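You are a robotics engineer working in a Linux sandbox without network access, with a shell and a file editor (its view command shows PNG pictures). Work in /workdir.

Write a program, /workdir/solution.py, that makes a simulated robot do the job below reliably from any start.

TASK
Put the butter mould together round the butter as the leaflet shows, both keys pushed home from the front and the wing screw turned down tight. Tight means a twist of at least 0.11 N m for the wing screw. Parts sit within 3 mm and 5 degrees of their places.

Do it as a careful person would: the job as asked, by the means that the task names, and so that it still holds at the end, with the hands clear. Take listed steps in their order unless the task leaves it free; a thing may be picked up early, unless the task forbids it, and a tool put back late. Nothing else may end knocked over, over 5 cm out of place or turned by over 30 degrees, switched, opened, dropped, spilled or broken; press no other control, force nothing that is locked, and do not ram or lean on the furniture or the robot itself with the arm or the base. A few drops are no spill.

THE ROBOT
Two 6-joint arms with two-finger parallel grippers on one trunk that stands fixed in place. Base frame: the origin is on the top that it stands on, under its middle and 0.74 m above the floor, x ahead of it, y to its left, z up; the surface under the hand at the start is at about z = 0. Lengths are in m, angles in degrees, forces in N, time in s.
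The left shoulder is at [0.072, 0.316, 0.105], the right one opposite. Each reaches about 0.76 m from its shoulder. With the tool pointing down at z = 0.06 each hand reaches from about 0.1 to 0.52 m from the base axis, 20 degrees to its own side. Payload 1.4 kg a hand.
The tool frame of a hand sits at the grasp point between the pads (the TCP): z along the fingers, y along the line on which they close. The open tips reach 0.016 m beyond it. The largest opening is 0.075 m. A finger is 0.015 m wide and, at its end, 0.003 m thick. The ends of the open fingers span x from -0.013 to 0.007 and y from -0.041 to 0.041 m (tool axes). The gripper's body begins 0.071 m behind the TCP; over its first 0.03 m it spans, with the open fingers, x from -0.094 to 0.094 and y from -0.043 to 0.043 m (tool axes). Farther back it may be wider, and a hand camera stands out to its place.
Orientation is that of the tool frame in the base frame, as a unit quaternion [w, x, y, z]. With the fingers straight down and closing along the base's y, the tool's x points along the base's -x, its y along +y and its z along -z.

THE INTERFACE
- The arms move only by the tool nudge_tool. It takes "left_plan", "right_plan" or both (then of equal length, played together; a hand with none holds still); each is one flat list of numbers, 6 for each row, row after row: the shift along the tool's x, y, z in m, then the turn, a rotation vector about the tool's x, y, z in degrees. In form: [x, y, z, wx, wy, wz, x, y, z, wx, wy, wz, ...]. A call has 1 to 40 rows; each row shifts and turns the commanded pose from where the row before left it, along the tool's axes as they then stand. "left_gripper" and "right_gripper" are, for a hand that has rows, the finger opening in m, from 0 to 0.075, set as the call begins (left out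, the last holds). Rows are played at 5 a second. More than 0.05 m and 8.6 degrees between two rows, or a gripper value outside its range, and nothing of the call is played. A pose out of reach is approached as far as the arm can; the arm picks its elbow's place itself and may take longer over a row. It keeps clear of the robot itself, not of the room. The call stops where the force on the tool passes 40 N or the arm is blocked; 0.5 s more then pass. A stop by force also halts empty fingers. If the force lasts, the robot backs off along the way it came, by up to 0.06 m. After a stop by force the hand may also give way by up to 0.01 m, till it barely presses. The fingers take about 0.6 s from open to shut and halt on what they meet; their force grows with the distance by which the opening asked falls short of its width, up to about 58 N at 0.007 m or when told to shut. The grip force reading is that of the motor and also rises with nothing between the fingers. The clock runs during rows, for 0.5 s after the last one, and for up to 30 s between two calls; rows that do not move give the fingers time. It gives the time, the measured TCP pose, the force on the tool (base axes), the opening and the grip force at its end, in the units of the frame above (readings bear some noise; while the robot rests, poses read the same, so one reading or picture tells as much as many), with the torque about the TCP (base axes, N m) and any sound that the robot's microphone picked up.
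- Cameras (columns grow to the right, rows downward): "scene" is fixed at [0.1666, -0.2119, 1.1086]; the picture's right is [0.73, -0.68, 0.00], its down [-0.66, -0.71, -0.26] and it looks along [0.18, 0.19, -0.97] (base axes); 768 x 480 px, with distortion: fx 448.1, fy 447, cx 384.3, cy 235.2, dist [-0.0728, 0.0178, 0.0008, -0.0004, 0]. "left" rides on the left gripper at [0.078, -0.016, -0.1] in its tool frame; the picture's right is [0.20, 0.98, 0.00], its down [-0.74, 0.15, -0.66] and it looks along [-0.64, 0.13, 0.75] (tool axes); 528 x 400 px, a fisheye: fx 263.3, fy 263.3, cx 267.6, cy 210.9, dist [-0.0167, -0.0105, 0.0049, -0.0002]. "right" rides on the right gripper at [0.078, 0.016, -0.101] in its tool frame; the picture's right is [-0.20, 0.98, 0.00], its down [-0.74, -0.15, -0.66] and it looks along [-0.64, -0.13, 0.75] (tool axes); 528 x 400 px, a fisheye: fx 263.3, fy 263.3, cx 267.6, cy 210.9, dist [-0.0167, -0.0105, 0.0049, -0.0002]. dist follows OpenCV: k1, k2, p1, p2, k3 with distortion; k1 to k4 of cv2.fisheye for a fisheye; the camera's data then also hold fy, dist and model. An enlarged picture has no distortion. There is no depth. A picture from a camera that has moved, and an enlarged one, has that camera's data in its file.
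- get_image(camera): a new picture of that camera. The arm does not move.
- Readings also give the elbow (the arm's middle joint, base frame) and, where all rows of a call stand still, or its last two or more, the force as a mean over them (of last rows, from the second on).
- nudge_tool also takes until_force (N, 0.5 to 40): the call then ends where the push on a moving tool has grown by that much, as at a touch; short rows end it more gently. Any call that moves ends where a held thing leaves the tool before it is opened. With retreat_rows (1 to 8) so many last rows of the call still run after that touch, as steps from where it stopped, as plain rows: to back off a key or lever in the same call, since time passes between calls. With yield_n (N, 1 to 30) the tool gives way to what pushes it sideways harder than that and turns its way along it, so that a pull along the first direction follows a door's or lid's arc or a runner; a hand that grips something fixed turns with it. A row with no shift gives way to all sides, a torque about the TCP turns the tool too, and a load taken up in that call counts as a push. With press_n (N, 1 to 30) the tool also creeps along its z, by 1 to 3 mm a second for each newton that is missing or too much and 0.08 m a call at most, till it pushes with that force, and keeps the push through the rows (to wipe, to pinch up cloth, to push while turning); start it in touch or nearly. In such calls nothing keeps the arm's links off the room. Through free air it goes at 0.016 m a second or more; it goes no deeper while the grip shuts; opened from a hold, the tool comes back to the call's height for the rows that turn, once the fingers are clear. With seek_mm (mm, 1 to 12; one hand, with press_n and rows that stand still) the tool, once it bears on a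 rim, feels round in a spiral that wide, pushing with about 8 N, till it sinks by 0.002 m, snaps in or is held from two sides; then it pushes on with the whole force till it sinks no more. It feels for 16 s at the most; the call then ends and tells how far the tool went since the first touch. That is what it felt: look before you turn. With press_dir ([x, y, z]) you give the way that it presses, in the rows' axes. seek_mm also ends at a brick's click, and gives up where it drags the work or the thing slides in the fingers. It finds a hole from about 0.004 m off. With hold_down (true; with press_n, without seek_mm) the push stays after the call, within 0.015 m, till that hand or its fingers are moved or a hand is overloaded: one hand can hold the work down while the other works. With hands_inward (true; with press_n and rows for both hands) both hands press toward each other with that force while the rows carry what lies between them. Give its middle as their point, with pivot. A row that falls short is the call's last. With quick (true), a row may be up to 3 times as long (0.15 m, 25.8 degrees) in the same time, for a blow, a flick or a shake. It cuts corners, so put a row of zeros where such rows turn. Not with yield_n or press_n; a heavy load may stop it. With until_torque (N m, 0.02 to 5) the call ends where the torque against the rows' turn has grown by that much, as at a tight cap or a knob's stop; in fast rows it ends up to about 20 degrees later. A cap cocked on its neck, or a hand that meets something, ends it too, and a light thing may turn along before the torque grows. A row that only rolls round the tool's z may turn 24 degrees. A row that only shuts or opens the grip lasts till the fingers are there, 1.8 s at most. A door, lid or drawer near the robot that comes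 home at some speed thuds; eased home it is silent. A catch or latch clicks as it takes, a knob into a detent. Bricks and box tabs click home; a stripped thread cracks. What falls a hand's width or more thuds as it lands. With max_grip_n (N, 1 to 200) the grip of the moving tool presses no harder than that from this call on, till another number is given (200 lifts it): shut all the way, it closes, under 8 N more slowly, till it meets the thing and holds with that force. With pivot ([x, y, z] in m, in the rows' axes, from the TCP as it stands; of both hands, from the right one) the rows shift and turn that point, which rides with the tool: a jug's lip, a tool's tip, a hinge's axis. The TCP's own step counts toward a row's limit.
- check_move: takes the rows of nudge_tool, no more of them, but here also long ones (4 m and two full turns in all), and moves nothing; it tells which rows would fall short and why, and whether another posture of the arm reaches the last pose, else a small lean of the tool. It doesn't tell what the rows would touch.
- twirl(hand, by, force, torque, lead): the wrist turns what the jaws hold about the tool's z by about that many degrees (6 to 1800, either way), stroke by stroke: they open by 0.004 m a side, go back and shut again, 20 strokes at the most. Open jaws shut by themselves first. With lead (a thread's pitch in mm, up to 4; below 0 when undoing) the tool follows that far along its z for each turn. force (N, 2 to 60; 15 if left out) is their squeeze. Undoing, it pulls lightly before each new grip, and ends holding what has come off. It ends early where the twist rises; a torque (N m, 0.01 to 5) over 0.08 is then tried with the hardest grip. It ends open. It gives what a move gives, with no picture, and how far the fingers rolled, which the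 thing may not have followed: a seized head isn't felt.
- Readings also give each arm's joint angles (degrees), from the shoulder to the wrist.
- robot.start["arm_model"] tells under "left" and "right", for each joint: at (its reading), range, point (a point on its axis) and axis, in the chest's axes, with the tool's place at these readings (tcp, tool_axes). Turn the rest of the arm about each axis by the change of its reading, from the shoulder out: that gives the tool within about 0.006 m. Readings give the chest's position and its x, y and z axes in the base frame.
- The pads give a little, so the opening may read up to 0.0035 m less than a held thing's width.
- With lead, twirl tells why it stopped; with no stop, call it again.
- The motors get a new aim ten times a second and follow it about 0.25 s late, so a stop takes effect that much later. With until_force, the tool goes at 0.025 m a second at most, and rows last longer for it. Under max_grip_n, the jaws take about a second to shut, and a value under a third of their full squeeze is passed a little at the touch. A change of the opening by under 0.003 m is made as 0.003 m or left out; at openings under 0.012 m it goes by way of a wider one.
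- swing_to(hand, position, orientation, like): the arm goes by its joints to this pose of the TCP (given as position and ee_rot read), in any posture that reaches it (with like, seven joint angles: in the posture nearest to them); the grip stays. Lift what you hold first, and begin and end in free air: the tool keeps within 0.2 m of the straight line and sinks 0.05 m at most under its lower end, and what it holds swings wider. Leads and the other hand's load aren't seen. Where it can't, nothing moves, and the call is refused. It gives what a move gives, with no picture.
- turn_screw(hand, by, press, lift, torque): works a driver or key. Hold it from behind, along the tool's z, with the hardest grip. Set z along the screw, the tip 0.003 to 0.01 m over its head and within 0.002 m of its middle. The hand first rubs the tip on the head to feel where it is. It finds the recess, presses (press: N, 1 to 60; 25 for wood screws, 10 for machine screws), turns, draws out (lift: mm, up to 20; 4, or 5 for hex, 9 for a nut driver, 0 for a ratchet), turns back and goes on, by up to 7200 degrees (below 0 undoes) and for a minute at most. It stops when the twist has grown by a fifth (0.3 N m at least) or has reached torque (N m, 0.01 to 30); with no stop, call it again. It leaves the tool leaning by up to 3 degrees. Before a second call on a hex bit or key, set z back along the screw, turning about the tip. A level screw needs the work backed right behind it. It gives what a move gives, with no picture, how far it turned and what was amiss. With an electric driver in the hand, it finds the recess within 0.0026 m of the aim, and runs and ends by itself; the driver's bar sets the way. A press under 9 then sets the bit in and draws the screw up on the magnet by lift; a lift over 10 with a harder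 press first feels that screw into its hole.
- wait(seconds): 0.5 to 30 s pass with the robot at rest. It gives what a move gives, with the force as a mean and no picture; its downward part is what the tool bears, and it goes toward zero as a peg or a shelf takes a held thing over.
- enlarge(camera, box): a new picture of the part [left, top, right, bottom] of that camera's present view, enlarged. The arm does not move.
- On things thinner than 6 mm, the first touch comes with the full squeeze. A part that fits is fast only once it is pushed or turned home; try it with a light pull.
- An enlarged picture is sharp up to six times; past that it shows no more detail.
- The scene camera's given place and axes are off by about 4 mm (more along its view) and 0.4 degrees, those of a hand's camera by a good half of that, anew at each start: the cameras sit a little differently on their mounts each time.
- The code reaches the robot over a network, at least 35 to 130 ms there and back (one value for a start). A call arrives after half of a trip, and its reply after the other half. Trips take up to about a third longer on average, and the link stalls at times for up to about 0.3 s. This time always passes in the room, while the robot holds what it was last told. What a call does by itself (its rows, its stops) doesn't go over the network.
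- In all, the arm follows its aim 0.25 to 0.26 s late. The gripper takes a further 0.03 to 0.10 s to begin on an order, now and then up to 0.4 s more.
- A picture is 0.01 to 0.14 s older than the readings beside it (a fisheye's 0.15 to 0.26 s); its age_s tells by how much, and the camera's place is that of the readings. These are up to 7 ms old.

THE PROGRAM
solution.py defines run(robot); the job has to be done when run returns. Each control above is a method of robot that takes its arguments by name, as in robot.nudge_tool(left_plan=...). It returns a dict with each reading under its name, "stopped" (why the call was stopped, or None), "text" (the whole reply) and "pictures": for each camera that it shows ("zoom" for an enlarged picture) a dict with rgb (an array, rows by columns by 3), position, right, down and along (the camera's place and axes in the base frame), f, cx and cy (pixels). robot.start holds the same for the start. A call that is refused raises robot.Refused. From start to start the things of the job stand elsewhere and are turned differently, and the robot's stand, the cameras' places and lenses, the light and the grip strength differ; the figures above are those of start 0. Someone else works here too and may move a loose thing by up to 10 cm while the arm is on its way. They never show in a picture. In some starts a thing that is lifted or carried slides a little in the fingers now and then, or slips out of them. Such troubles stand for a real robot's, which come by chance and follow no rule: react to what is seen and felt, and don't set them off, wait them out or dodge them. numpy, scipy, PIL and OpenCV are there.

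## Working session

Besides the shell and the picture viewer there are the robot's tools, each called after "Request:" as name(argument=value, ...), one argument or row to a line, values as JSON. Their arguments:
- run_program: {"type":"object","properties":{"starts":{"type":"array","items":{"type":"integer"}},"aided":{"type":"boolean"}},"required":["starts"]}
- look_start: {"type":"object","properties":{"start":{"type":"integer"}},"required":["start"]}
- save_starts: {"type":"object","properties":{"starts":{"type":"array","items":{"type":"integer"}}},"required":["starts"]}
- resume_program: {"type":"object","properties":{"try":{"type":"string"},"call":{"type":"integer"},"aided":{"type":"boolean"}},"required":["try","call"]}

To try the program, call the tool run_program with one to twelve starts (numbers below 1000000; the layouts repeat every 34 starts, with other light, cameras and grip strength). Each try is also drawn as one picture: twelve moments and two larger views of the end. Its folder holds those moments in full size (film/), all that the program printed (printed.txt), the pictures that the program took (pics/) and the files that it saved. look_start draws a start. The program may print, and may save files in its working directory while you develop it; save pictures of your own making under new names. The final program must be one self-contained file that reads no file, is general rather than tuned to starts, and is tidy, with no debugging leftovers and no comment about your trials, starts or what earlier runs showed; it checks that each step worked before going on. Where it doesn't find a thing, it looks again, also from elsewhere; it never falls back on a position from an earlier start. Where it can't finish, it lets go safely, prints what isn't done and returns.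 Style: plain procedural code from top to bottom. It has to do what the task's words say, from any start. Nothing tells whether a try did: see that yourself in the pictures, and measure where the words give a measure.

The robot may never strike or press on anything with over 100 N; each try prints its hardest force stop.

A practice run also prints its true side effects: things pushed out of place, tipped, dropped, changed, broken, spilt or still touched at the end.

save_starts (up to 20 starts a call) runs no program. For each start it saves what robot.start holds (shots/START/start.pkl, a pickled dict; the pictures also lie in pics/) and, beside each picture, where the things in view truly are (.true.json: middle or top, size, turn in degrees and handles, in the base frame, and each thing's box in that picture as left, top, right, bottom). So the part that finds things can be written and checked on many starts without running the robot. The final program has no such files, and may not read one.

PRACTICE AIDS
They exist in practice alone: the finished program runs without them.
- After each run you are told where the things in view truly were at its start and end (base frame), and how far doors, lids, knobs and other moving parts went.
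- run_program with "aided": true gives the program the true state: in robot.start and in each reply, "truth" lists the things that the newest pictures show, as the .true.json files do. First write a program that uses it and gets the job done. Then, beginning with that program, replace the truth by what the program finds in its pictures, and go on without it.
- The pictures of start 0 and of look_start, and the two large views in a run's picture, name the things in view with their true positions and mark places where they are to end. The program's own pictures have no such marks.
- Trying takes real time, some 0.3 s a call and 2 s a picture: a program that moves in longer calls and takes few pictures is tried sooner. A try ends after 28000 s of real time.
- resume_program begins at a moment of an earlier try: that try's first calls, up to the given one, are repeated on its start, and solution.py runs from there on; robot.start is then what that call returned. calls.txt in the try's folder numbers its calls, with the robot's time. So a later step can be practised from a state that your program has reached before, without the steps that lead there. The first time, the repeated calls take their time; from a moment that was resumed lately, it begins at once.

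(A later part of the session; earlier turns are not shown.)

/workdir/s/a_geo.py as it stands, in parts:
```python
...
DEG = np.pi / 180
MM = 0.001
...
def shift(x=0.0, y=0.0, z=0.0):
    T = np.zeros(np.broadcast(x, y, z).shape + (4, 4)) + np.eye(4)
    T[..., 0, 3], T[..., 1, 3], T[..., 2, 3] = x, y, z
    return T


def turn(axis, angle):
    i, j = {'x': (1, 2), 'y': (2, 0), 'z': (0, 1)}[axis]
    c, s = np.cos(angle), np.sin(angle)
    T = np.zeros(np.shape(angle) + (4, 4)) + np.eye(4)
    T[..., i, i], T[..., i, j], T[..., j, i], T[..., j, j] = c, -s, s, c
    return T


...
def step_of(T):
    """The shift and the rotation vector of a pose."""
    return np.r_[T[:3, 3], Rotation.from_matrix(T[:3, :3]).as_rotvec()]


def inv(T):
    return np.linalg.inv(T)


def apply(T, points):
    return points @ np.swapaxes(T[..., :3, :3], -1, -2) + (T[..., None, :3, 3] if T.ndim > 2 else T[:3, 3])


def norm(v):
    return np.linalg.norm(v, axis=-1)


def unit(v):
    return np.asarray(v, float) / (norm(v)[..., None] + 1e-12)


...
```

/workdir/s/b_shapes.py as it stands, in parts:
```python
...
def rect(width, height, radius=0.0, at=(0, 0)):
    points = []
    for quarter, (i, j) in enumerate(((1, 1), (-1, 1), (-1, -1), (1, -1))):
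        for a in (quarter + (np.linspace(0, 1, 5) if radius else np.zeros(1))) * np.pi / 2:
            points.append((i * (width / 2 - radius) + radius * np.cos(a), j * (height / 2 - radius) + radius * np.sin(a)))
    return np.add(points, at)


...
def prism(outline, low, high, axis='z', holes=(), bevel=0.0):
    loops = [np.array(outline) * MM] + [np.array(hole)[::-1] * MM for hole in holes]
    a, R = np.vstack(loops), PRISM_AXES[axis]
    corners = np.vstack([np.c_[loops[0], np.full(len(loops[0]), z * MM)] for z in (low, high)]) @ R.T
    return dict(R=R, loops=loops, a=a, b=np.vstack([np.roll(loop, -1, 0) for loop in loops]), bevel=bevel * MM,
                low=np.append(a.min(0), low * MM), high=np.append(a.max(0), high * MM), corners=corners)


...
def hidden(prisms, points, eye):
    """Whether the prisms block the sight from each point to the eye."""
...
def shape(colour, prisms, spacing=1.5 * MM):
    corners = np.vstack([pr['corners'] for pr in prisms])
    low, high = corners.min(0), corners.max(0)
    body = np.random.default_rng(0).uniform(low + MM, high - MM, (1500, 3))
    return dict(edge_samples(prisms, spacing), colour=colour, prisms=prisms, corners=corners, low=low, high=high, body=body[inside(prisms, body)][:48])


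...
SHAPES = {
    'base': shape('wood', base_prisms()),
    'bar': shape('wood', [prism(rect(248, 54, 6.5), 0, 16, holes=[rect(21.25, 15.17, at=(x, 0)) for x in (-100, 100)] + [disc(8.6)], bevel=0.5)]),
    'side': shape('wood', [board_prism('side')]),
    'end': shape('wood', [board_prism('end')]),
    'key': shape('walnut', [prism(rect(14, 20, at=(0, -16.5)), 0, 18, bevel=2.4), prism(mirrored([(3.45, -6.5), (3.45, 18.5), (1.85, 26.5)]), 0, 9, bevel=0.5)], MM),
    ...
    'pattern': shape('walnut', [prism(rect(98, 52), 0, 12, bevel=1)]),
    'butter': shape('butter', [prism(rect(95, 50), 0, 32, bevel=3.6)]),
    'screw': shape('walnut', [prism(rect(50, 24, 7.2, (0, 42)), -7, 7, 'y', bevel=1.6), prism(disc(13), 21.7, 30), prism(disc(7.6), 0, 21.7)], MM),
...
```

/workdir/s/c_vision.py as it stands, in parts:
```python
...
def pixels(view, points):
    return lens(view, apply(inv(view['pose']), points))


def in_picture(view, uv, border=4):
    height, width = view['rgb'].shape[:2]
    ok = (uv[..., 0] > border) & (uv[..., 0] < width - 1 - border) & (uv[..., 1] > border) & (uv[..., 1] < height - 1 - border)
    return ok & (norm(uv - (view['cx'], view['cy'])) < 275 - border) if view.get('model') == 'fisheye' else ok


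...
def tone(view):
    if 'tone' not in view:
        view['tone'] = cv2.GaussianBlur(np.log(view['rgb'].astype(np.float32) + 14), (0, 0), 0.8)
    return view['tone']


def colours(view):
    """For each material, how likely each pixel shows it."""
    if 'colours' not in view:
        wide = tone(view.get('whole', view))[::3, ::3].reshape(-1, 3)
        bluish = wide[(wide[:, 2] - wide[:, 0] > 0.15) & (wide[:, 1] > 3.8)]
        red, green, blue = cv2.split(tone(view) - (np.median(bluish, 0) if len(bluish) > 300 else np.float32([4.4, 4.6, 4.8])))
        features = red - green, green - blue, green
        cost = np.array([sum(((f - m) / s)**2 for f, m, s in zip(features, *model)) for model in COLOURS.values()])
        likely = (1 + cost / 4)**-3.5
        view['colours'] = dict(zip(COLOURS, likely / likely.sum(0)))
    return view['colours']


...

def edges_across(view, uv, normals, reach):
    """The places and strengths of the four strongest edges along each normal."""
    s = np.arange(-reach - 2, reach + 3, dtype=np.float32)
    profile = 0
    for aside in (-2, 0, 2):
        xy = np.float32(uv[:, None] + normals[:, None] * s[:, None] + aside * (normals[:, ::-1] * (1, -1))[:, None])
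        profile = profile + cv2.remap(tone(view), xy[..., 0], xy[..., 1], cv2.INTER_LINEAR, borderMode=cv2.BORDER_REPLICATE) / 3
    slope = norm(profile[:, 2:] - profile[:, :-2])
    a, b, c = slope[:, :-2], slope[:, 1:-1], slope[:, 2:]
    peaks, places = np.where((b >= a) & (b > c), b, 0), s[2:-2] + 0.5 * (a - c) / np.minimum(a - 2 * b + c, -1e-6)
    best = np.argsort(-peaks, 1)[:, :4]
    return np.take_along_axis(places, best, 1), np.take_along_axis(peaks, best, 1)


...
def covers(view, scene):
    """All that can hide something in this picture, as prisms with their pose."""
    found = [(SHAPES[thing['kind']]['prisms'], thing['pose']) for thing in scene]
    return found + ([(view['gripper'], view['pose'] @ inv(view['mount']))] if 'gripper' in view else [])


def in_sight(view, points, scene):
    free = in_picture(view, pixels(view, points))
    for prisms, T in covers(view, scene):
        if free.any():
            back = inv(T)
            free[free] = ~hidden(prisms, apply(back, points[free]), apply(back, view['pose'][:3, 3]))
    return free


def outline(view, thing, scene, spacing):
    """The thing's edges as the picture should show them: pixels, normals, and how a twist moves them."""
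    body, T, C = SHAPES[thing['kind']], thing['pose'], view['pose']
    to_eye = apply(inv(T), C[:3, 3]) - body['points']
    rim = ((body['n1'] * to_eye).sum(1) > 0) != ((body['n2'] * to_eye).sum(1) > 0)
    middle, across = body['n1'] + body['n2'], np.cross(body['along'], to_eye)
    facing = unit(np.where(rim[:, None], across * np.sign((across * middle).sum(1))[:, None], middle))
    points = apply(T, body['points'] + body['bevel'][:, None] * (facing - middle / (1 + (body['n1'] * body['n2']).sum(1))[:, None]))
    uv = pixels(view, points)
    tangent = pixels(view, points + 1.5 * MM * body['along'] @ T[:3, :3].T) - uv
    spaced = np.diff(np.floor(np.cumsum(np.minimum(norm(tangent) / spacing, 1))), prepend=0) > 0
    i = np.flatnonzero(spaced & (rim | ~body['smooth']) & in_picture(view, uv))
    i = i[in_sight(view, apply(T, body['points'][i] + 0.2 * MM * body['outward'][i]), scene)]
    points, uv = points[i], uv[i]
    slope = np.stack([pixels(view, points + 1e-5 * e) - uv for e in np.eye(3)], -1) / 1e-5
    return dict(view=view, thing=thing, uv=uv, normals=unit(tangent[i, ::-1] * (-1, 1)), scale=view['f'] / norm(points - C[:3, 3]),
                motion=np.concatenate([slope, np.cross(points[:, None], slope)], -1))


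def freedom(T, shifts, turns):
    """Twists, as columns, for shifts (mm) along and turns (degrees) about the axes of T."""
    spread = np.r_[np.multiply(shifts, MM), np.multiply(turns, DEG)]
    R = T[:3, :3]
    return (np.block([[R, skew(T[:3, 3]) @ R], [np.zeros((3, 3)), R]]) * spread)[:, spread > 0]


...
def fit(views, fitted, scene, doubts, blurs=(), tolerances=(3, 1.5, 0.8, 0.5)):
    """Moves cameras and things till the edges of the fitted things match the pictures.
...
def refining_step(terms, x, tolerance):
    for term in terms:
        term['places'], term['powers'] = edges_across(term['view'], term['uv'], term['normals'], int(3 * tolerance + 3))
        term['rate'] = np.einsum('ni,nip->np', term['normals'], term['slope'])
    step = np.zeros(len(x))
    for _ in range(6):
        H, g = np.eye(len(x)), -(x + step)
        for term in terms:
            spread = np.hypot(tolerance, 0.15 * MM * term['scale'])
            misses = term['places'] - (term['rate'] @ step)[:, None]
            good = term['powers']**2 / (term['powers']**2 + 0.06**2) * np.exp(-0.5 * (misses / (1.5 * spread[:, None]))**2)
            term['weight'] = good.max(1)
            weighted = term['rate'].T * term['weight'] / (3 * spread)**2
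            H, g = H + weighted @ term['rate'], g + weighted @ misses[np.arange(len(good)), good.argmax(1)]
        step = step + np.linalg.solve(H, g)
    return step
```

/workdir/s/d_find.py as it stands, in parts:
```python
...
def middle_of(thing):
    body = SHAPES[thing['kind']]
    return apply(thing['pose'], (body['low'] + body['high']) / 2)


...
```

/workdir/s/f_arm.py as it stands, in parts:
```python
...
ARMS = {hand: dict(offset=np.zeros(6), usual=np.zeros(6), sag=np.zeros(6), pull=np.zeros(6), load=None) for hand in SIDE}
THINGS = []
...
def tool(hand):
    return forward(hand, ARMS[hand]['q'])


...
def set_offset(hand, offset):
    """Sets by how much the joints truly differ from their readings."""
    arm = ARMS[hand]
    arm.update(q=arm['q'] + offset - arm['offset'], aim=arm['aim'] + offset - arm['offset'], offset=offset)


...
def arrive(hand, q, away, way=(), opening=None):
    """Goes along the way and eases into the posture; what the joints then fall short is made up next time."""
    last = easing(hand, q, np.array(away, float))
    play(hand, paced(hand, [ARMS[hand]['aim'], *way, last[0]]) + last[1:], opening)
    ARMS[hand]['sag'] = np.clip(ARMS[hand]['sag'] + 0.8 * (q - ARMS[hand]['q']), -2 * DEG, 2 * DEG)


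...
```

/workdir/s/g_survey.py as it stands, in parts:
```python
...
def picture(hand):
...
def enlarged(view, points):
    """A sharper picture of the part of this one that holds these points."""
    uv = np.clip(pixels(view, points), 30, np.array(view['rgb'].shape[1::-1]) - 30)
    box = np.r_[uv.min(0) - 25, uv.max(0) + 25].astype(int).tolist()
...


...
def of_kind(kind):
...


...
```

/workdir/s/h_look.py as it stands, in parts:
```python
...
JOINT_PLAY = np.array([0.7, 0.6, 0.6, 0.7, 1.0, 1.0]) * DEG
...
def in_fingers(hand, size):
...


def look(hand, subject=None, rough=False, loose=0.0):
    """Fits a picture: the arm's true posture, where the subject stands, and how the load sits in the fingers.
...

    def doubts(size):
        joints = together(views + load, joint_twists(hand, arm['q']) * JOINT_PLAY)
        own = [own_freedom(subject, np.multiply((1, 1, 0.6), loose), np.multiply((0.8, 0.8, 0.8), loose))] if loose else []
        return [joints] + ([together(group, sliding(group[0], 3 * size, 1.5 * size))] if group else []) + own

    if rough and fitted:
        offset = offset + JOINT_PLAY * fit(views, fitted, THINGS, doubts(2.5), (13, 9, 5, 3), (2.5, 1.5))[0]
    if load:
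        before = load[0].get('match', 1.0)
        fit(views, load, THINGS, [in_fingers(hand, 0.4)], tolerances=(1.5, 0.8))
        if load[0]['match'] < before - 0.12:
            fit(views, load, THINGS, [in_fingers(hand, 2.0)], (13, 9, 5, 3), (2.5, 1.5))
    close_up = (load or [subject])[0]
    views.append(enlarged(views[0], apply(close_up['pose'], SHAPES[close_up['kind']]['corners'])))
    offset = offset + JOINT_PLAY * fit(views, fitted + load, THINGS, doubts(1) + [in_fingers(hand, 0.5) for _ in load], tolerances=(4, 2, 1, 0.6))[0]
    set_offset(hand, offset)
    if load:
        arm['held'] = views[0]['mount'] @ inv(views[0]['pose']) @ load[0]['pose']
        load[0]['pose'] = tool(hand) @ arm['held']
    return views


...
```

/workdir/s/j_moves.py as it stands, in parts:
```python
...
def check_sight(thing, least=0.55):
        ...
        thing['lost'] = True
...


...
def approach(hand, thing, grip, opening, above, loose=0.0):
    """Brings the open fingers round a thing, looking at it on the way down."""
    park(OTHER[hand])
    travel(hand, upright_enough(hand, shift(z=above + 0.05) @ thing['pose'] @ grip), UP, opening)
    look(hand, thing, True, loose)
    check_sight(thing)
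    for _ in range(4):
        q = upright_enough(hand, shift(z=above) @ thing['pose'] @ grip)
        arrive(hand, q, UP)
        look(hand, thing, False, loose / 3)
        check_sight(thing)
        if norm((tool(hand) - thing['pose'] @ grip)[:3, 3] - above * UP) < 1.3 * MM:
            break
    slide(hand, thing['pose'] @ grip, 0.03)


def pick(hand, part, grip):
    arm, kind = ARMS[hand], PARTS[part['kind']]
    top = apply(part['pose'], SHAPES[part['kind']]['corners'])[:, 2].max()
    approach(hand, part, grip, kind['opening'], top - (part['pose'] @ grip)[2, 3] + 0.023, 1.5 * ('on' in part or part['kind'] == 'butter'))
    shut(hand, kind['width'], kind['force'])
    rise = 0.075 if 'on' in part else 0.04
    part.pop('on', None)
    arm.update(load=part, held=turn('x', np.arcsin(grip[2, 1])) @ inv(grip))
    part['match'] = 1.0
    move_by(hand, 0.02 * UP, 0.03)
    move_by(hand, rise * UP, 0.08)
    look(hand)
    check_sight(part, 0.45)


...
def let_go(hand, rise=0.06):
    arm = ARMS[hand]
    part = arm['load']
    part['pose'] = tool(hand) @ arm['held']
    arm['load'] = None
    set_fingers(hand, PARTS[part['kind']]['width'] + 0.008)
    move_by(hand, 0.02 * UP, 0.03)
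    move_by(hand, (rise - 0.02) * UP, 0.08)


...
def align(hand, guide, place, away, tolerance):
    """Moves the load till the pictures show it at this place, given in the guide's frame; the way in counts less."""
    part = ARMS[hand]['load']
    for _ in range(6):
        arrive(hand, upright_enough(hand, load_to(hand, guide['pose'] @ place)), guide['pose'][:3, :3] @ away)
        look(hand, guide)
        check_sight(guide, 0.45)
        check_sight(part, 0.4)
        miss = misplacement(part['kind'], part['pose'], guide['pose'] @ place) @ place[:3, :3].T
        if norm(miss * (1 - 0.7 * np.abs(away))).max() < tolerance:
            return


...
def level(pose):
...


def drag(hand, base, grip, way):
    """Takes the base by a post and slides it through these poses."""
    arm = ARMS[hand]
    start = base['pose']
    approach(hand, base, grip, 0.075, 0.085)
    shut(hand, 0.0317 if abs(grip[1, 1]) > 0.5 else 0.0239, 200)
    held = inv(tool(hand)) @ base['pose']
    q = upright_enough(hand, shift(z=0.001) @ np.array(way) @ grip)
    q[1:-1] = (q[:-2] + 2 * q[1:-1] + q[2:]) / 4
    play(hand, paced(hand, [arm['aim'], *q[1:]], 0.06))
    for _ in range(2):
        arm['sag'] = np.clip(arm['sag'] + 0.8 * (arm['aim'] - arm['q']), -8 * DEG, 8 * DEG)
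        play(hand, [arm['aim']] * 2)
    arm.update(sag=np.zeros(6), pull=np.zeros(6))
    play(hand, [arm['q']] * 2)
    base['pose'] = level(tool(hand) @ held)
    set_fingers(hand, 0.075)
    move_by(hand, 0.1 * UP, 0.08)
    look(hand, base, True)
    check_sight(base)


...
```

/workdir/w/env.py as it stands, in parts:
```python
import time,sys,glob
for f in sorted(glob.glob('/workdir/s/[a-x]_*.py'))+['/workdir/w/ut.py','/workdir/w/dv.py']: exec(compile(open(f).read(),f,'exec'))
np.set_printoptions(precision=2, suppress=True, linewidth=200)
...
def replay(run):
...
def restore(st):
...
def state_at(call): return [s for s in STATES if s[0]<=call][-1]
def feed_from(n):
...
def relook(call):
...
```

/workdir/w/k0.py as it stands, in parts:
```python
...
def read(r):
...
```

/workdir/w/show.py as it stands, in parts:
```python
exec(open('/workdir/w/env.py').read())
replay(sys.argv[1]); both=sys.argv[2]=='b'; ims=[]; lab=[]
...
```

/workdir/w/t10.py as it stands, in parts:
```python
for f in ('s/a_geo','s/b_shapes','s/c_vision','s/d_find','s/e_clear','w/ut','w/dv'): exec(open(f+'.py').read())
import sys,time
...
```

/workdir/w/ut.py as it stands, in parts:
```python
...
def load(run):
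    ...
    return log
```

View /workdir/w/a.png

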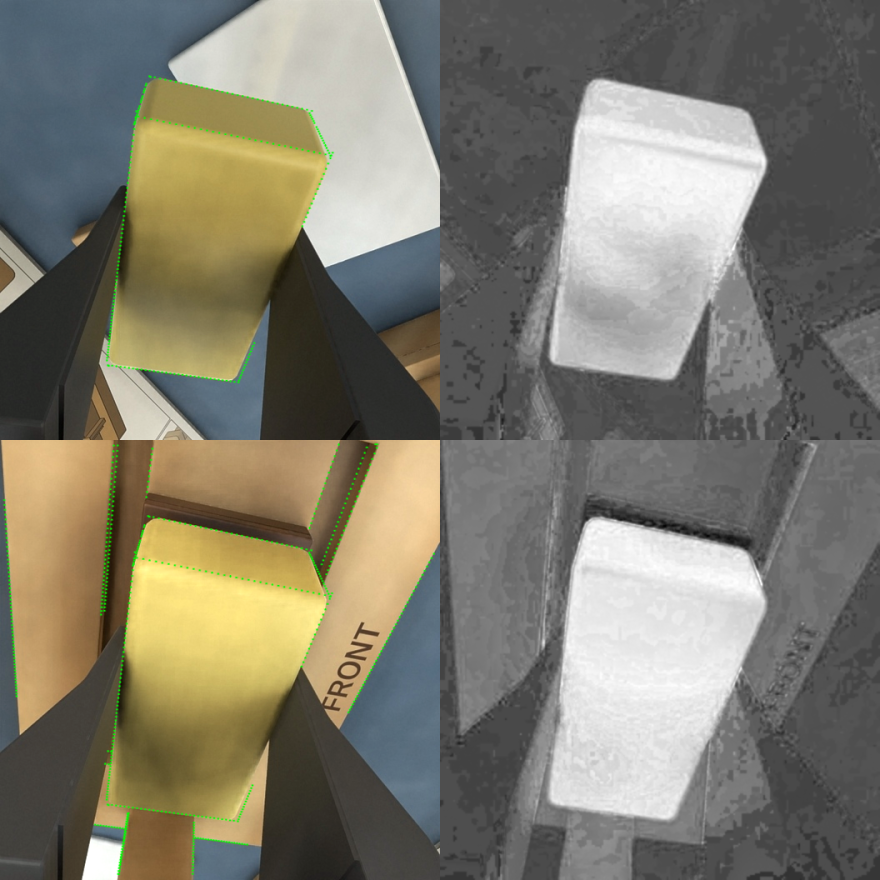

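```bash
cd /workdir; cat > w/ed.py <<'E'
import sys
def ed(f, *pairs):
    p='/workdir/s/'+f+'.py'; s=open(p).read()
    for a,b in zip(pairs[::2],pairs[1::2]):
        assert s.count(a)==1,(f,s.count(a),a[:70]); s=s.replace(a,b)
    open(p,'w').write(s)
E
cat > w/t.py <<'E'
exec(open('/workdir/w/ed.py').read())
ed('c_vision',
'''def colours(view):
''','''def yellowness(view):
    """A picture in which butter stands out from all else, whatever the shadows."""
    if 'yellowness' not in view:
        view['yellowness'] = tone(view) @ np.float32([-1.5, 3, -1.5])
    return view['yellowness']


def colours(view):
''',
'''def edges_across(view, uv, normals, reach):''','''def edges_across(image, uv, normals, reach):''',
'''cv2.remap(tone(view), xy''','''cv2.remap(image, xy''',
'''    slope = norm(profile[:, 2:] - profile[:, :-2])''','''    slope = norm(np.atleast_3d(profile[:, 2:] - profile[:, :-2]))''',
'''def in_sight(view, points, scene):
    free = in_picture(view, pixels(view, points))
    for prisms, T in covers(view, scene):
        if free.any():
            back = inv(T)
            free[free] = ~hidden(prisms, apply(back, points[free]), apply(back, view['pose'][:3, 3]))
    return free
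''','''def in_sight(view, points, scene, owner=None):
    """Which points the camera sees; a point that is sunk a little in another thing than its owner still counts."""
    free, eye = in_picture(view, pixels(view, points)), view['pose'][:3, 3]
    for prisms, T in covers(view, scene):
        if free.any():
            lead = 0 if owner and T is owner['pose'] else 4 * MM
            free[free] = ~hidden(prisms, apply(inv(T), points[free] + lead * unit(eye - points[free])), apply(inv(T), eye))
    return free
''',
'''(rim | ~body['smooth']) & in''','''(rim | ~(body['smooth'] | (body['colour'] == 'butter'))) & in''',
'''0.2 * MM * body['outward'][i]), scene)]''','''0.2 * MM * body['outward'][i]), scene, thing)]''',
'''        term['places'], term['powers'] = edges_across(term['view'], term['uv']''','''        image = yellowness(term['view']) if term['thing']['kind'] == 'butter' else tone(term['view'])
        term['places'], term['powers'] = edges_across(image, term['uv']''')
E
python3 w/t.py; cat > w/t.py <<'E'
exec(open('/workdir/w/env.py').read())
replay('011_start17')
for L,W,H,B in ((95,50,32,3.6),(95,49,32,3.6),(95,48,32,3.6),(95,50,32,2.5),(95,50,32,4.5)):
  SHAPES['butter']=shape('butter',[prism(rect(L,W),0,H,bevel=B)]); print(L,W,H,B)
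  for c in (107,113,138,141,146):
    views,subject,hand=relook(c); arm=ARMS[hand]; t=arm['load'] or subject
    if arm['load']:
        for _ in range(2): fit(views,[t],THINGS,[in_fingers(hand,2)],tolerances=(6,4,2,1,.6))
    base=of_kind('base')[0]
    print('  ',c,round(t['match'],2),t['edges'],step_of(inv(tool(hand))@t['pose']@turn('x',np.pi))*np.r_[[1e3]*3,[1/DEG]*3], (inv(base['pose'])@t['pose'])[:3,3]*1e3 if c>120 else '')
E
python3 w/t.py
```

```text
95 50 32 3.6
   107 0.76 288 [-14.09   1.03  49.     1.57   0.36 179.77] 
   113 0.66 250 [-16.65   3.58  35.98  -3.13   1.58 179.59] 
   138 0.57 250 [-15.45   3.68  35.04  -2.5    2.62 178.88] [ 1.01 -0.77 47.15]
   141 0.6 241 [-16.37   3.55  34.16  -6.71   2.02 178.75] [ 0.66  0.04 41.53]
   146 0.72 269 [ -16.34    2.43   93.5     3.03   -0.58 -179.86] [ 2.3   1.68 45.03]
95 49 32 3.6
   107 0.71 288 [-13.23   0.54  46.6    2.09  -0.28 179.71] 
   113 0.69 255 [ -15.76    2.65   34.81    0.54   -0.68 -179.83] 
   138 0.58 255 [-14.47   3.29  33.69  -0.03   2.61 178.97] [ 1.97 -0.41 48.53]
   141 0.61 251 [-15.61   3.11  33.08  -4.2    2.04 178.93] [ 1.39  0.45 42.63]
   146 0.63 267 [ -15.31    2.07   91.79   -1.11   -0.73 -179.83] [ 3.28  2.03 46.76]
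95 48 32 3.6
   107 0.67 290 [-12.54   0.09  43.97   1.52  -0.57 179.77] 
   113 0.76 257 [-14.71   2.63  33.35   1.78   1.38 179.8 ] 
   138 0.6 263 [-12.98   2.7   31.62   3.67   2.09 179.2 ] [ 3.42  0.14 50.63]
   141 0.62 256 [-14.78   2.46  32.01  -2.14   1.4  179.19] [ 2.19  1.09 43.74]
   146 0.64 266 [-15.29   3.15  91.62   0.9    1.74 179.61] [ 3.29  0.95 46.91]
95 50 32 2.5
   107 0.74 287 [-14.69   1.05  50.     1.59   0.33 179.76] 
   113 0.65 253 [-17.27   3.65  36.99  -3.05   1.69 179.61] 
   138 0.56 249 [-16.13   3.79  36.12  -2.58   2.85 178.87] [ 0.38 -0.86 46.06]
   141 0.6 249 [-17.48   3.52  35.04  -4.32   1.74 178.88] [-0.43  0.08 40.62]
   146 0.72 266 [ -16.76    2.45   94.56    2.58   -0.59 -179.91] [ 1.92  1.67 43.98]
95 50 32 4.5
   107 0.75 290 [-13.61   0.96  48.1    1.4    0.18 179.78] 
   113 0.66 252 [-16.15   3.51  35.19  -3.22   1.42 179.59] 
   138 0.57 253 [-14.88   3.65  34.13  -2.42   2.57 178.84] [ 1.59 -0.76 48.07]
   141 0.6 252 [-15.89   3.5   33.39  -6.87   1.89 178.72] [ 1.12  0.08 42.32]
   146 0.72 269 [ -16.      2.39   92.63    3.25   -0.47 -179.85] [ 2.61  1.73 45.91]
```

```bash
cd /workdir; cat > w/t.py <<'E'
exec(open('/workdir/w/env.py').read())
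replay('011_start17')
def resid(view,t):
    o=outline(view,t,THINGS,4); pl,pw=edges_across(yellowness(view),o['uv'],o['normals'],9)
    c=pixels(view,middle_of(t)); sg=np.sign(((o['uv']-c)*o['normals']).sum(1)); r=pl[:,0]*sg/o['scale']*1e3
    ang=np.round(np.arctan2(*(o['normals']*sg[:,None]).T[::-1])/DEG)
    cuts=np.flatnonzero(np.abs(np.diff(ang))>8)+1; out=''
    for s in np.split(np.arange(len(r)),cuts):
        if len(s)>5: out+=f" [{ang[s].mean():.0f}: "+' '.join(f"{np.median(r[k]):.1f}" for k in np.array_split(s,3))+f" p{np.median(pw[s,0]):.2f}]"
    return out
for L,W,H,B in ((95,50,32,3.0),(95,48,32,3.0)):
  SHAPES['butter']=shape('butter',[prism(rect(L,W),0,H,bevel=B)]); print(L,W,H,B)
  for c in ((107,146,113,138) if W==50 else (113,138,141)):
    n,before,k,hand,a,kw,after=state_at(c); restore(after); feed_from(n); v=picture(hand); z=enlarged(v,np.zeros((1,3)))
    arm=ARMS[hand]; t=arm['load'] or THINGS[k]; base=of_kind('base')[0]
    if c==146:
        rel=inv(base['pose'])@t['pose']; t['pose']=base['pose']@level(rel)@shift(z=.0439); d=[(t,freedom(t['pose'],(3,3,0),(0,0,2)))]
    elif c==107: t['pose']=shift(z=t['pose'][2,3])@level(t['pose']); d=[(t,freedom(t['pose'],(3,3,3),(0,0,2)))]
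    else: t['pose']=tool(hand)@shift(-.014,.002,.032)@turn('z',np.pi)@turn('x',np.pi); d=[(t,freedom(tool(hand),(3,3,3),(0.1,3,0.1)))]
    for _ in range(2): fit([z],[t],THINGS,[d],tolerances=(6,4,2,1,.6))
    print('  ',c,round(t['match'],2),step_of(inv(tool(hand))@t['pose']@turn('x',np.pi))*np.r_[[1e3]*3,[1/DEG]*3], (inv(base['pose'])@t['pose'])[:3,3]*1e3 if c>120 else '','\n     ',resid(z,t))
E
python3 w/t.py
```

```text
95 50 32 3.0
   107 0.76 [-14.41   0.96  49.42   1.39   0.1  179.77]  
       [21: -0.0 0.0 0.1 p0.24] [-78: -0.0 0.1 -0.1 p0.15] [-22: -0.2 -0.0 -0.0 p0.19] [-174: 0.1 0.0 0.1 p0.22] [-164: -0.1 -0.1 0.0 p0.12] [98: 1.0 0.1 0.0 p0.17]
   146 0.77 [ -16.73    2.42   94.63    2.55   -0.26 -179.9 ] [ 1.95  1.7  43.9 ] 
       [18: 1.0 1.0 0.8 p0.39] [-77: -0.0 0.1 0.0 p0.24] [-27: -0.0 0.1 0.3 p0.26] [-171: 0.1 0.2 0.1 p0.24] [99: 0.0 0.3 -0.4 p0.14]
   113 0.63 [-16.86   3.04  36.36  -2.92   0.03 179.94]  
       [22: -1.4 -0.1 0.1 p0.22] [-78: 0.0 0.0 0.1 p0.23] [-27: -0.2 -0.7 -1.1 p0.22] [-172: 0.2 -0.2 -0.2 p0.20] [97: -0.1 0.1 0.2 p0.17]
   138 0.54 [ -15.28    2.52   34.77    0.82   -0.05 -179.97] [ 1.18  0.4  47.42] 
       [23: -1.4 -0.4 0.0 p0.14] [-78: -0.2 0.1 0.1 p0.30] [-25: -0.6 -0.4 -1.6 p0.24] [-171: 0.2 -1.1 -0.2 p0.22] [97: -0.2 1.0 0.3 p0.14]
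95 48 32 3.0
   113 0.76 [-14.89   2.26  33.64   2.03   0.06 179.91]  
       [24: 0.1 0.0 -0.0 p0.23] [-78: -0.0 0.0 0.0 p0.24] [-22: 0.1 0.0 -0.1 p0.21] [-172: 0.2 -0.1 -0.0 p0.20] [97: -0.1 0.1 0.2 p0.18]
   138 0.62 [-13.36   1.74  32.1    3.85   0.07 179.94] [ 3.05  1.13 50.13] 
       [24: -0.0 0.2 -0.1 p0.14] [-78: -0.1 0.1 0.1 p0.28] [-20: -0.3 0.3 -0.5 p0.21] [-172: 0.1 -0.9 -0.1 p0.22] [97: -0.1 0.9 0.3 p0.14]
   141 0.64 [-14.58   1.68  31.66  -0.45   0.03 179.98] [ 2.36  1.86 44.06] 
       [23: 0.1 0.2 -0.1 p0.13] [-78: -0.1 0.0 -0.0 p0.28] [-24: -0.6 0.2 0.4 p0.22] [-171: 0.1 -0.9 0.0 p0.22] [97: -0.1 1.1 0.1 p0.15]
```

```bash
cd /workdir; cat > w/t.py <<'E'
exec(open('/workdir/w/ed.py').read())
ed('b_shapes',"0, 32, bevel=3.6","0, 32, bevel=3.2")
ed('c_vision',
'''    points = apply(T, body['points'] + body['bevel'][:, None] * (facing - middle / (1 + (body['n1'] * body['n2']).sum(1))[:, None]))
''','''    rounded = body['points'] + body['bevel'][:, None] * (facing - middle / (1 + (body['n1'] * body['n2']).sum(1))[:, None])
    points = apply(T, rounded * (1, thing.get('squeezed', 1), 1))
''',
'''            spread = np.hypot(tolerance, 0.15''','''            spread = np.hypot(min(tolerance, term['thing'].get('leash', tolerance)), 0.15''')
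ed('f_arm',
'''    """Goes along the way and eases into the posture; what the joints then fall short is made up next time."""
''','''    """Goes along the way and eases into the posture."""
''',
'''    ARMS[hand]['sag'] = np.clip(ARMS[hand]['sag'] + 0.8 * (q - ARMS[hand]['q']), -2 * DEG, 2 * DEG)
''','''

def trim(hand, most=2 * DEG):
    """What the joints now fall short of their aim is made up from the next move on."""
    arm = ARMS[hand]
    arm['sag'] = np.clip(arm['sag'] + 0.8 * (arm['aim'] - arm['q']), -most, most)
''')
ed('h_look',
'''    offset = offset + JOINT_PLAY * fit(views, fitted + load, THINGS, doubts(1) + [in_fingers(hand, 0.5) for _ in load], tolerances=(4, 2, 1, 0.6))[0]
    set_offset(hand, offset)
    if load:
''','''    if load:
        fit(views, load, THINGS, [in_fingers(hand, 0.4)], tolerances=(2, 1))
        load[0]['leash'] = 1.0
    offset = offset + JOINT_PLAY * fit(views, fitted + load, THINGS, doubts(1) + [in_fingers(hand, 0.2) for _ in load], tolerances=(4, 2, 1, 0.6))[0]
    set_offset(hand, offset)
    if load:
        del load[0]['leash']
''')
ed('j_moves',
'''    look(hand, thing, True, loose)
    check_sight(thing)
''','''    look(hand, thing, True, loose)
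    check_sight(thing)
    trim(hand)
''',
'''        check_sight(thing)
        if norm''','''        check_sight(thing)
        trim(hand)
        if norm''',
'''    part['match'] = 1.0
''','''    part.update(match=1.0, squeezed=arm['gap'] / kind['width'] if part['kind'] == 'butter' else 1)
''',
'''    part['pose'] = tool(hand) @ arm['held']
    arm['load'] = None''','''    part.update(pose=tool(hand) @ arm['held'], squeezed=1)
    arm['load'] = None''',
'''        look(hand)
    arrive(hand''','''        look(hand)
    trim(hand)
    arrive(hand''',
'''        check_sight(part, 0.4)
''','''        check_sight(part, 0.4)
        trim(hand)
''',
'''    check_sight(guide, 0.45)
    align(hand, guide, shift(*hover)''','''    check_sight(guide, 0.45)
    trim(hand)
    align(hand, guide, shift(*hover)''',
'''        arm['sag'] = np.clip(arm['sag'] + 0.8 * (arm['aim'] - arm['q']), -8 * DEG, 8 * DEG)
''','''        trim(hand, 8 * DEG)
''',
'''    start = base['pose']
''','')
E
python3 w/t.py; ./mk; cat w/t13.py | head -40
```

```text
exec(open('/workdir/w/env.py').read())
def world(i):
    THINGS[:]=[dict(kind=t['kind'],pose=t['pose'] if not t['tilt'] else flat(*t['centre'][:2],yaw_of(t['pose']))@resting('screw',LYING_SCREW)) for t in truth(i) if t['kind'] not in('side','end') and (t['kind']!='screw' or t['tilt'])]
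    rack=of_kind('rack')[0]
    for kind,y,_ in RACK_SLOTS+(() if of_kind('screw') else (('screw',80.7,0),)): THINGS.append(dict(kind=kind,pose=rack['pose']@shift(0,y*MM,.005),on=rack))
    ys=[t['pose'][1,3] for t in THINGS]; L=of_kind('leaflet')[0]['pose']
    TABLE['inland']=np.clip(np.minimum(np.minimum(CELLS[...,0]+.1,L[0,3]+.06-CELLS[...,0]),np.minimum(CELLS[...,1]-min(min(ys)-.08,-.45),max(max(ys)+.2,.56)-CELLS[...,1])),0,9)
def fmt(P): return f"({P[0,3]*1e3:.0f},{P[1,3]*1e3:.0f},{yaw_of(P)/DEG:.0f})"
if __name__=='__main__':
  for i in map(int,sys.argv[1:]):
    world(i); base=of_kind('base')[0]; t0=time.time()
    try: way=plan_base(base)
    except Trouble as e: print(i,e); continue
    t1=time.time()-t0
    legs=[g for n,(p,g) in enumerate(way) if n==0 or way[n-1][1]!=g]
    o=f"{i} {fmt(base['pose'])}->{fmt(way[-1][0]) if way else ''} n{len(way)} legs{legs} {t1:.0f}s "
    for n in range(4):
        t=way and in_the_way(base,way)
        if not t: break
        o+=' move '+t['kind']
        try: t['pose']=choose_relay(t,np.ones((2,len(PARTS[t['kind']]['grips']))),[dict(kind='base',pose=p) for p,g in way])[2]
        except Trouble: o+='(!!)'; break
    o+='|'
    if way: base['pose']=way[-1][0]
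    for task in STEPS:
        c=[t for t in of_kind(task['kind']) if t.get('on') is not base]
        if not c: continue
        part=c[0]; o+=' '+task['kind'][:3]+':'
        try:
          for n in range(4):
            onward=onward_merits(part,base,task); ch=choose_grip(part,onward)
            if ch: o+=ch[0][0].upper(); break
            h,g,p=choose_relay(part,onward); o+=h[0]+(f'{p[2,3]*1e3:.0f}' if part['kind']=='butter' else ''); part['pose']=p; part.pop('on',None)
        except Trouble as e: o+='!!'
        part.update(on=base,pose=base['pose']@task['places'][0])
    print(o,f'{time.time()-t0:.0f}s',flush=True)
```

Request:
run_program(
  starts=[0,17,3,7],
)

```text
start 0: the program crashed; ended at 213 s after 186 calls; force stops 0; side effects: none; picture: runs/012_start0/film.png
truly, at the start (base frame, m): mould base middle [0.442, 0.229, 0.078], turned 38.0 degrees; pattern block middle [0.179, 0.032, 0.006], turned 130.0 degrees; block of butter middle [0.463, -0.05, 0.021], turned 118.0 degrees; pressing block middle [0.407, -0.219, 0.017], turned 86.0 degrees; long side middle [0.389, 0.564, 0.037], turned -96.0 degrees; end board middle [0.309, 0.572, 0.033], turned -96.0 degrees; wooden key middle [0.324, -0.008, 0.009], turned -73.0 degrees; long side middle [0.428, 0.559, 0.037], turned -96.0 degrees; end board middle [0.349, 0.568, 0.033], turned -96.0 degrees; wooden key middle [0.219, -0.133, 0.009], turned 38.0 degrees; bridge bar middle [0.205, 0.262, 0.008], turned 66.0 degrees; wing screw middle [0.47, 0.554, 0.032], turned -96.0 degrees; drying block middle [0.39, 0.563, 0.01], turned -96.0 degrees; butter slab middle [0.458, -0.005, 0.003], turned -85.0 degrees; leaflet middle [0.706, -0.109, 0.133], turned -90.0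 degrees
truly, at the end (base frame, m): mould base middle [0.384, 0.25, 0.078], turned 57.0 degrees; pattern block middle [0.384, 0.25, 0.038], turned 58.0 degrees; block of butter middle [0.386, 0.249, 0.06], turned -122.0 degrees; pressing block middle [0.407, -0.219, 0.017], turned 86.0 degrees; long side middle [0.389, 0.564, 0.037], turned -96.0 degrees; end board middle [0.309, 0.572, 0.033], turned -96.0 degrees; wooden key middle [0.324, -0.008, 0.009], turned -73.0 degrees; long side middle [0.428, 0.559, 0.037], turned -96.0 degrees; end board middle [0.349, 0.568, 0.033], turned -96.0 degrees; wooden key middle [0.219, -0.133, 0.009], turned 38.0 degrees; bridge bar middle [0.205, 0.262, 0.008], turned 66.0 degrees; wing screw middle [0.47, 0.554, 0.032], turned -96.0 degrees; butter slab middle [0.458, -0.005, 0.003], turned -85.0 degrees; drying block middle [0.39, 0.563, 0.01], turned -96.0 degrees
done: pattern block
calls 187 real s 285 cpu 26
Traceback (most recent call last):
  File "solution.py", line 1635, in run
    _run(r)
    ~~~~^^^
  File "solution.py", line 1556, in run
    fit_part(part, base, task)
    ~~~~~~~~^^^^^^^^^^^^^^^^^^
  File "solution.py", line 1594, in g
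    r = f(*a, **k)
  File "solution.py", line 1505, in fit_part
    raise Trouble(f"the {task['name']} does not sit in its place")
<run_path>.Trouble: the butter does not sit in its place

start 17: the program crashed; ended at 250 s after 195 calls; force stops 0; side effects: none; picture: runs/012_start17/film.png
truly, at the start (base frame, m): mould base middle [0.393, 0.189, 0.078], turned 87.0 degrees; pattern block middle [0.194, 0.049, 0.006], turned -66.0 degrees; block of butter middle [0.397, -0.047, 0.021], turned 44.0 degrees; pressing block middle [0.495, -0.008, 0.017], turned 84.0 degrees; long side middle [0.368, 0.475, 0.037], turned -85.0 degrees; end board middle [0.288, 0.468, 0.033], turned -85.0 degrees; wooden key middle [0.222, -0.07, 0.009], turned -63.0 degrees; long side middle [0.407, 0.478, 0.037], turned -85.0 degrees; end board middle [0.328, 0.471, 0.033], turned -85.0 degrees; wooden key middle [0.286, -0.232, 0.009], turned -121.0 degrees; bridge bar middle [0.171, 0.244, 0.008], turned 92.0 degrees; wing screw middle [0.476, 0.551, 0.027], turned 175.0 degrees; drying block middle [0.369, 0.475, 0.01], turned -85.0 degrees; butter slab middle [0.38, -0.037, 0.003], turned -91.0 degrees; leaflet middle [0.656, -0.001, 0.133], turned -95.0 degrees
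truly, at the end (base frame, m): mould base middle [0.36, 0.212, 0.078], turned 99.0 degrees; pattern block middle [0.36, 0.211, 0.038], turned -81.0 degrees; block of butter middle [0.36, 0.211, 0.06], turned -82.0 degrees; pressing block middle [0.495, -0.008, 0.017], turned 84.0 degrees; long side middle [0.329, 0.207, 0.056], turned 98.0 degrees; end board middle [0.288, 0.468, 0.033], turned -85.0 degrees; wooden key middle [0.222, -0.07, 0.009], turned -63.0 degrees; long side middle [0.437, 0.475, 0.024], turned -83.0 degrees; end board middle [0.328, 0.471, 0.033], turned -85.0 degrees; wooden key middle [0.286, -0.232, 0.009], turned -121.0 degrees; bridge bar middle [0.171, 0.244, 0.008], turned 92.0 degrees; wing screw middle [0.505, 0.609, 0.013], turned 110.0 degrees; drying block middle [0.369, 0.475, 0.01], turned -85.0 degrees; butter slab middle [0.38, -0.037, 0.003], turned -91.0 degrees
done: pattern block
done: butter
done: back side
calls 196 real s 324 cpu 23
Traceback (most recent call last):
  File "solution.py", line 1635, in run
    _run(r)
    ~~~~^^^
  File "solution.py", line 1556, in run
    fit_part(part, base, task)
    ~~~~~~~~^^^^^^^^^^^^^^^^^^
  File "solution.py", line 1594, in g
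    r = f(*a, **k)
  File "solution.py", line 1499, in fit_part
    pick(hand, part, grip)
    ~~~~^^^^^^^^^^^^^^^^^^
  File "solution.py", line 1594, in g
    r = f(*a, **k)
  File "solution.py", line 1387, in pick
    move_by(hand, rise * UP, 0.08)
    ~~~~~~~^^^^^^^^^^^^^^^^^^^^^^^
  File "solution.py", line 879, in move_by
    slide(hand, shift(*shifts) @ forward(hand, ARMS[hand]['aim']), speed)
    ~~~~~^^^^^^^^^^^^^^^^^^^^^^^^^^^^^^^^^^^^^^^^^^^^^^^^^^^^^^^^^^^^^^^^
  File "solution.py", line 875, in slide
    play(hand, paced(hand, upright_enough(hand, poses), speed))
    ~~~~^^^^^^^^^^^^^^^^^^^^^^^^^^^^^^^^^^^^^^^^^^^^^^^^^^^^^^^
  File "solution.py", line 1594, in g
    r = f(*a, **k)
  File "solution.py", line 845, in play
    raise Trouble(f'the {hand} arm stopped: {fault}')
<run_path>.Trouble: the left arm stopped: stopped in row 5 (left hand): the held thing left the tool; the commanded pose is now the measured one

start 3: the program crashed; ended at 513 s after 422 calls; force stops 0; side effects: none; picture: runs/012_start3/film.png
truly, at the start (base frame, m): mould base middle [0.427, 0.103, 0.078], turned -163.0 degrees; pattern block middle [0.514, -0.143, 0.006], turned -89.0 degrees; block of butter middle [0.339, -0.143, 0.021], turned 94.0 degrees; pressing block middle [0.441, -0.317, 0.017], turned 161.0 degrees; long side middle [0.452, 0.367, 0.037], turned -84.0 degrees; end board middle [0.372, 0.359, 0.033], turned -84.0 degrees; wooden key middle [0.182, -0.159, 0.009], turned -92.0 degrees; long side middle [0.491, 0.371, 0.037], turned -84.0 degrees; end board middle [0.412, 0.363, 0.033], turned -84.0 degrees; wooden key middle [0.318, -0.362, 0.009], turned 80.0 degrees; bridge bar middle [0.137, 0.028, 0.008], turned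 -69.0 degrees; wing screw middle [0.533, 0.376, 0.032], turned -84.0 degrees; drying block middle [0.453, 0.367, 0.01], turned -84.0 degrees; butter slab middle [0.348, -0.097, 0.003], turned -88.0 degrees; leaflet middle [0.697, -0.275, 0.133], turned -91.0 degrees
truly, at the end (base frame, m): mould base middle [0.27, 0.177, 0.078], turned 108.0 degrees; block of butter middle [0.269, 0.176, 0.06], turned -72.0 degrees; pressing block middle [0.271, 0.178, 0.093], turned -72.0 degrees; long side middle [0.239, 0.166, 0.056], turned 108.0 degrees; end board middle [0.253, 0.229, 0.06], turned -162.0 degrees; wooden key middle [0.182, -0.159, 0.009], turned -92.0 degrees; long side middle [0.301, 0.187, 0.056], turned 108.0 degrees; end board middle [0.287, 0.124, 0.06], turned -162.0 degrees; bridge bar middle [0.137, 0.028, 0.008], turned -69.0 degrees; wing screw middle [0.533, 0.376, 0.032], turned -84.0 degrees; drying block middle [0.453, 0.367, 0.01], turned -84.0 degrees; butter slab middle [0.348, -0.097, 0.003], turned -88.0 degrees
done: pattern block
done: butter
done: back side
done: front side
done: first end board
done: second end board
calls 423 real s 685 cpu 36
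Traceback (most recent call last):
  File "solution.py", line 1635, in run
    _run(r)
    ~~~~^^^
  File "solution.py", line 1556, in run
    fit_part(part, base, task)
    ~~~~~~~~^^^^^^^^^^^^^^^^^^
  File "solution.py", line 1594, in g
    r = f(*a, **k)
  File "solution.py", line 1505, in fit_part
    raise Trouble(f"the {task['name']} does not sit in its place")
<run_path>.Trouble: the pressing block does not sit in its place

start 7: the program crashed; ended at 306 s after 246 calls; force stops 0; side effects: none; picture: runs/012_start7/film.png
truly, at the start (base frame, m): mould base middle [0.388, 0.151, 0.078], turned 90.0 degrees; pattern block middle [0.389, -0.073, 0.006], turned -134.0 degrees; block of butter middle [0.482, -0.06, 0.021], turned -97.0 degrees; pressing block middle [0.452, -0.23, 0.017], turned 105.0 degrees; long side middle [0.45, 0.434, 0.037], turned -92.0 degrees; end board middle [0.37, 0.437, 0.033], turned -92.0 degrees; wooden key middle [0.281, -0.076, 0.009], turned -84.0 degrees; long side middle [0.49, 0.432, 0.037], turned -92.0 degrees; end board middle [0.41, 0.435, 0.033], turned -92.0 degrees; wooden key middle [0.392, -0.367, 0.009], turned 130.0 degrees; bridge bar middle [0.176, 0.122, 0.008], turned -109.0 degrees; wing screw middle [0.532, 0.431, 0.032], turned -92.0 degrees; drying block middle [0.451, 0.434, 0.01], turned -92.0 degrees; butter slab middle [0.482, -0.06, 0.003], turned -97.0 degrees; leaflet middle [0.681, -0.088, 0.133], turned -97.0 degrees
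truly, at the end (base frame, m): mould base middle [0.406, 0.146, 0.078], turned -141.0 degrees; block of butter middle [0.406, 0.146, 0.06], turned -141.0 degrees; pressing block middle [0.452, -0.23, 0.017], turned 105.0 degrees; long side middle [0.426, 0.121, 0.056], turned -141.0 degrees; end board middle [0.37, 0.437, 0.033], turned -92.0 degrees; wooden key middle [0.281, -0.076, 0.009], turned -84.0 degrees; long side middle [0.491, 0.437, 0.044], turned -92.0 degrees; end board middle [0.41, 0.435, 0.033], turned -92.0 degrees; wooden key middle [0.392, -0.367, 0.009], turned 130.0 degrees; bridge bar middle [0.176, 0.122, 0.008], turned -109.0 degrees; wing screw middle [0.532, 0.431, 0.032], turned -92.0 degrees; drying block middle [0.452, 0.434, 0.01], turned -92.0 degrees
done: pattern block
done: butter
done: back side
calls 247 real s 412 cpu 30
Traceback (most recent call last):
  File "solution.py", line 1635, in run
    _run(r)
    ~~~~^^^
  File "solution.py", line 1556, in run
    fit_part(part, base, task)
    ~~~~~~~~^^^^^^^^^^^^^^^^^^
  File "solution.py", line 1594, in g
    r = f(*a, **k)
  File "solution.py", line 1499, in fit_part
    pick(hand, part, grip)
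    ~~~~^^^^^^^^^^^^^^^^^^
  File "solution.py", line 1594, in g
    r = f(*a, **k)
  File "solution.py", line 1387, in pick
    move_by(hand, rise * UP, 0.08)
    ~~~~~~~^^^^^^^^^^^^^^^^^^^^^^^
  File "solution.py", line 879, in move_by
    slide(hand, shift(*shifts) @ forward(hand, ARMS[hand]['aim']), speed)
    ~~~~~^^^^^^^^^^^^^^^^^^^^^^^^^^^^^^^^^^^^^^^^^^^^^^^^^^^^^^^^^^^^^^^^
  File "solution.py", line 875, in slide
    play(hand, paced(hand, upright_enough(hand, poses), speed))
    ~~~~^^^^^^^^^^^^^^^^^^^^^^^^^^^^^^^^^^^^^^^^^^^^^^^^^^^^^^^
  File "solution.py", line 1594, in g
    r = f(*a, **k)
  File "solution.py", line 845, in play
    raise Trouble(f'the {hand} arm stopped: {fault}')
<run_path>.Trouble: the left arm stopped: stopped in row 4 (left hand): the held thing left the tool; the commanded pose is now the measured one
```

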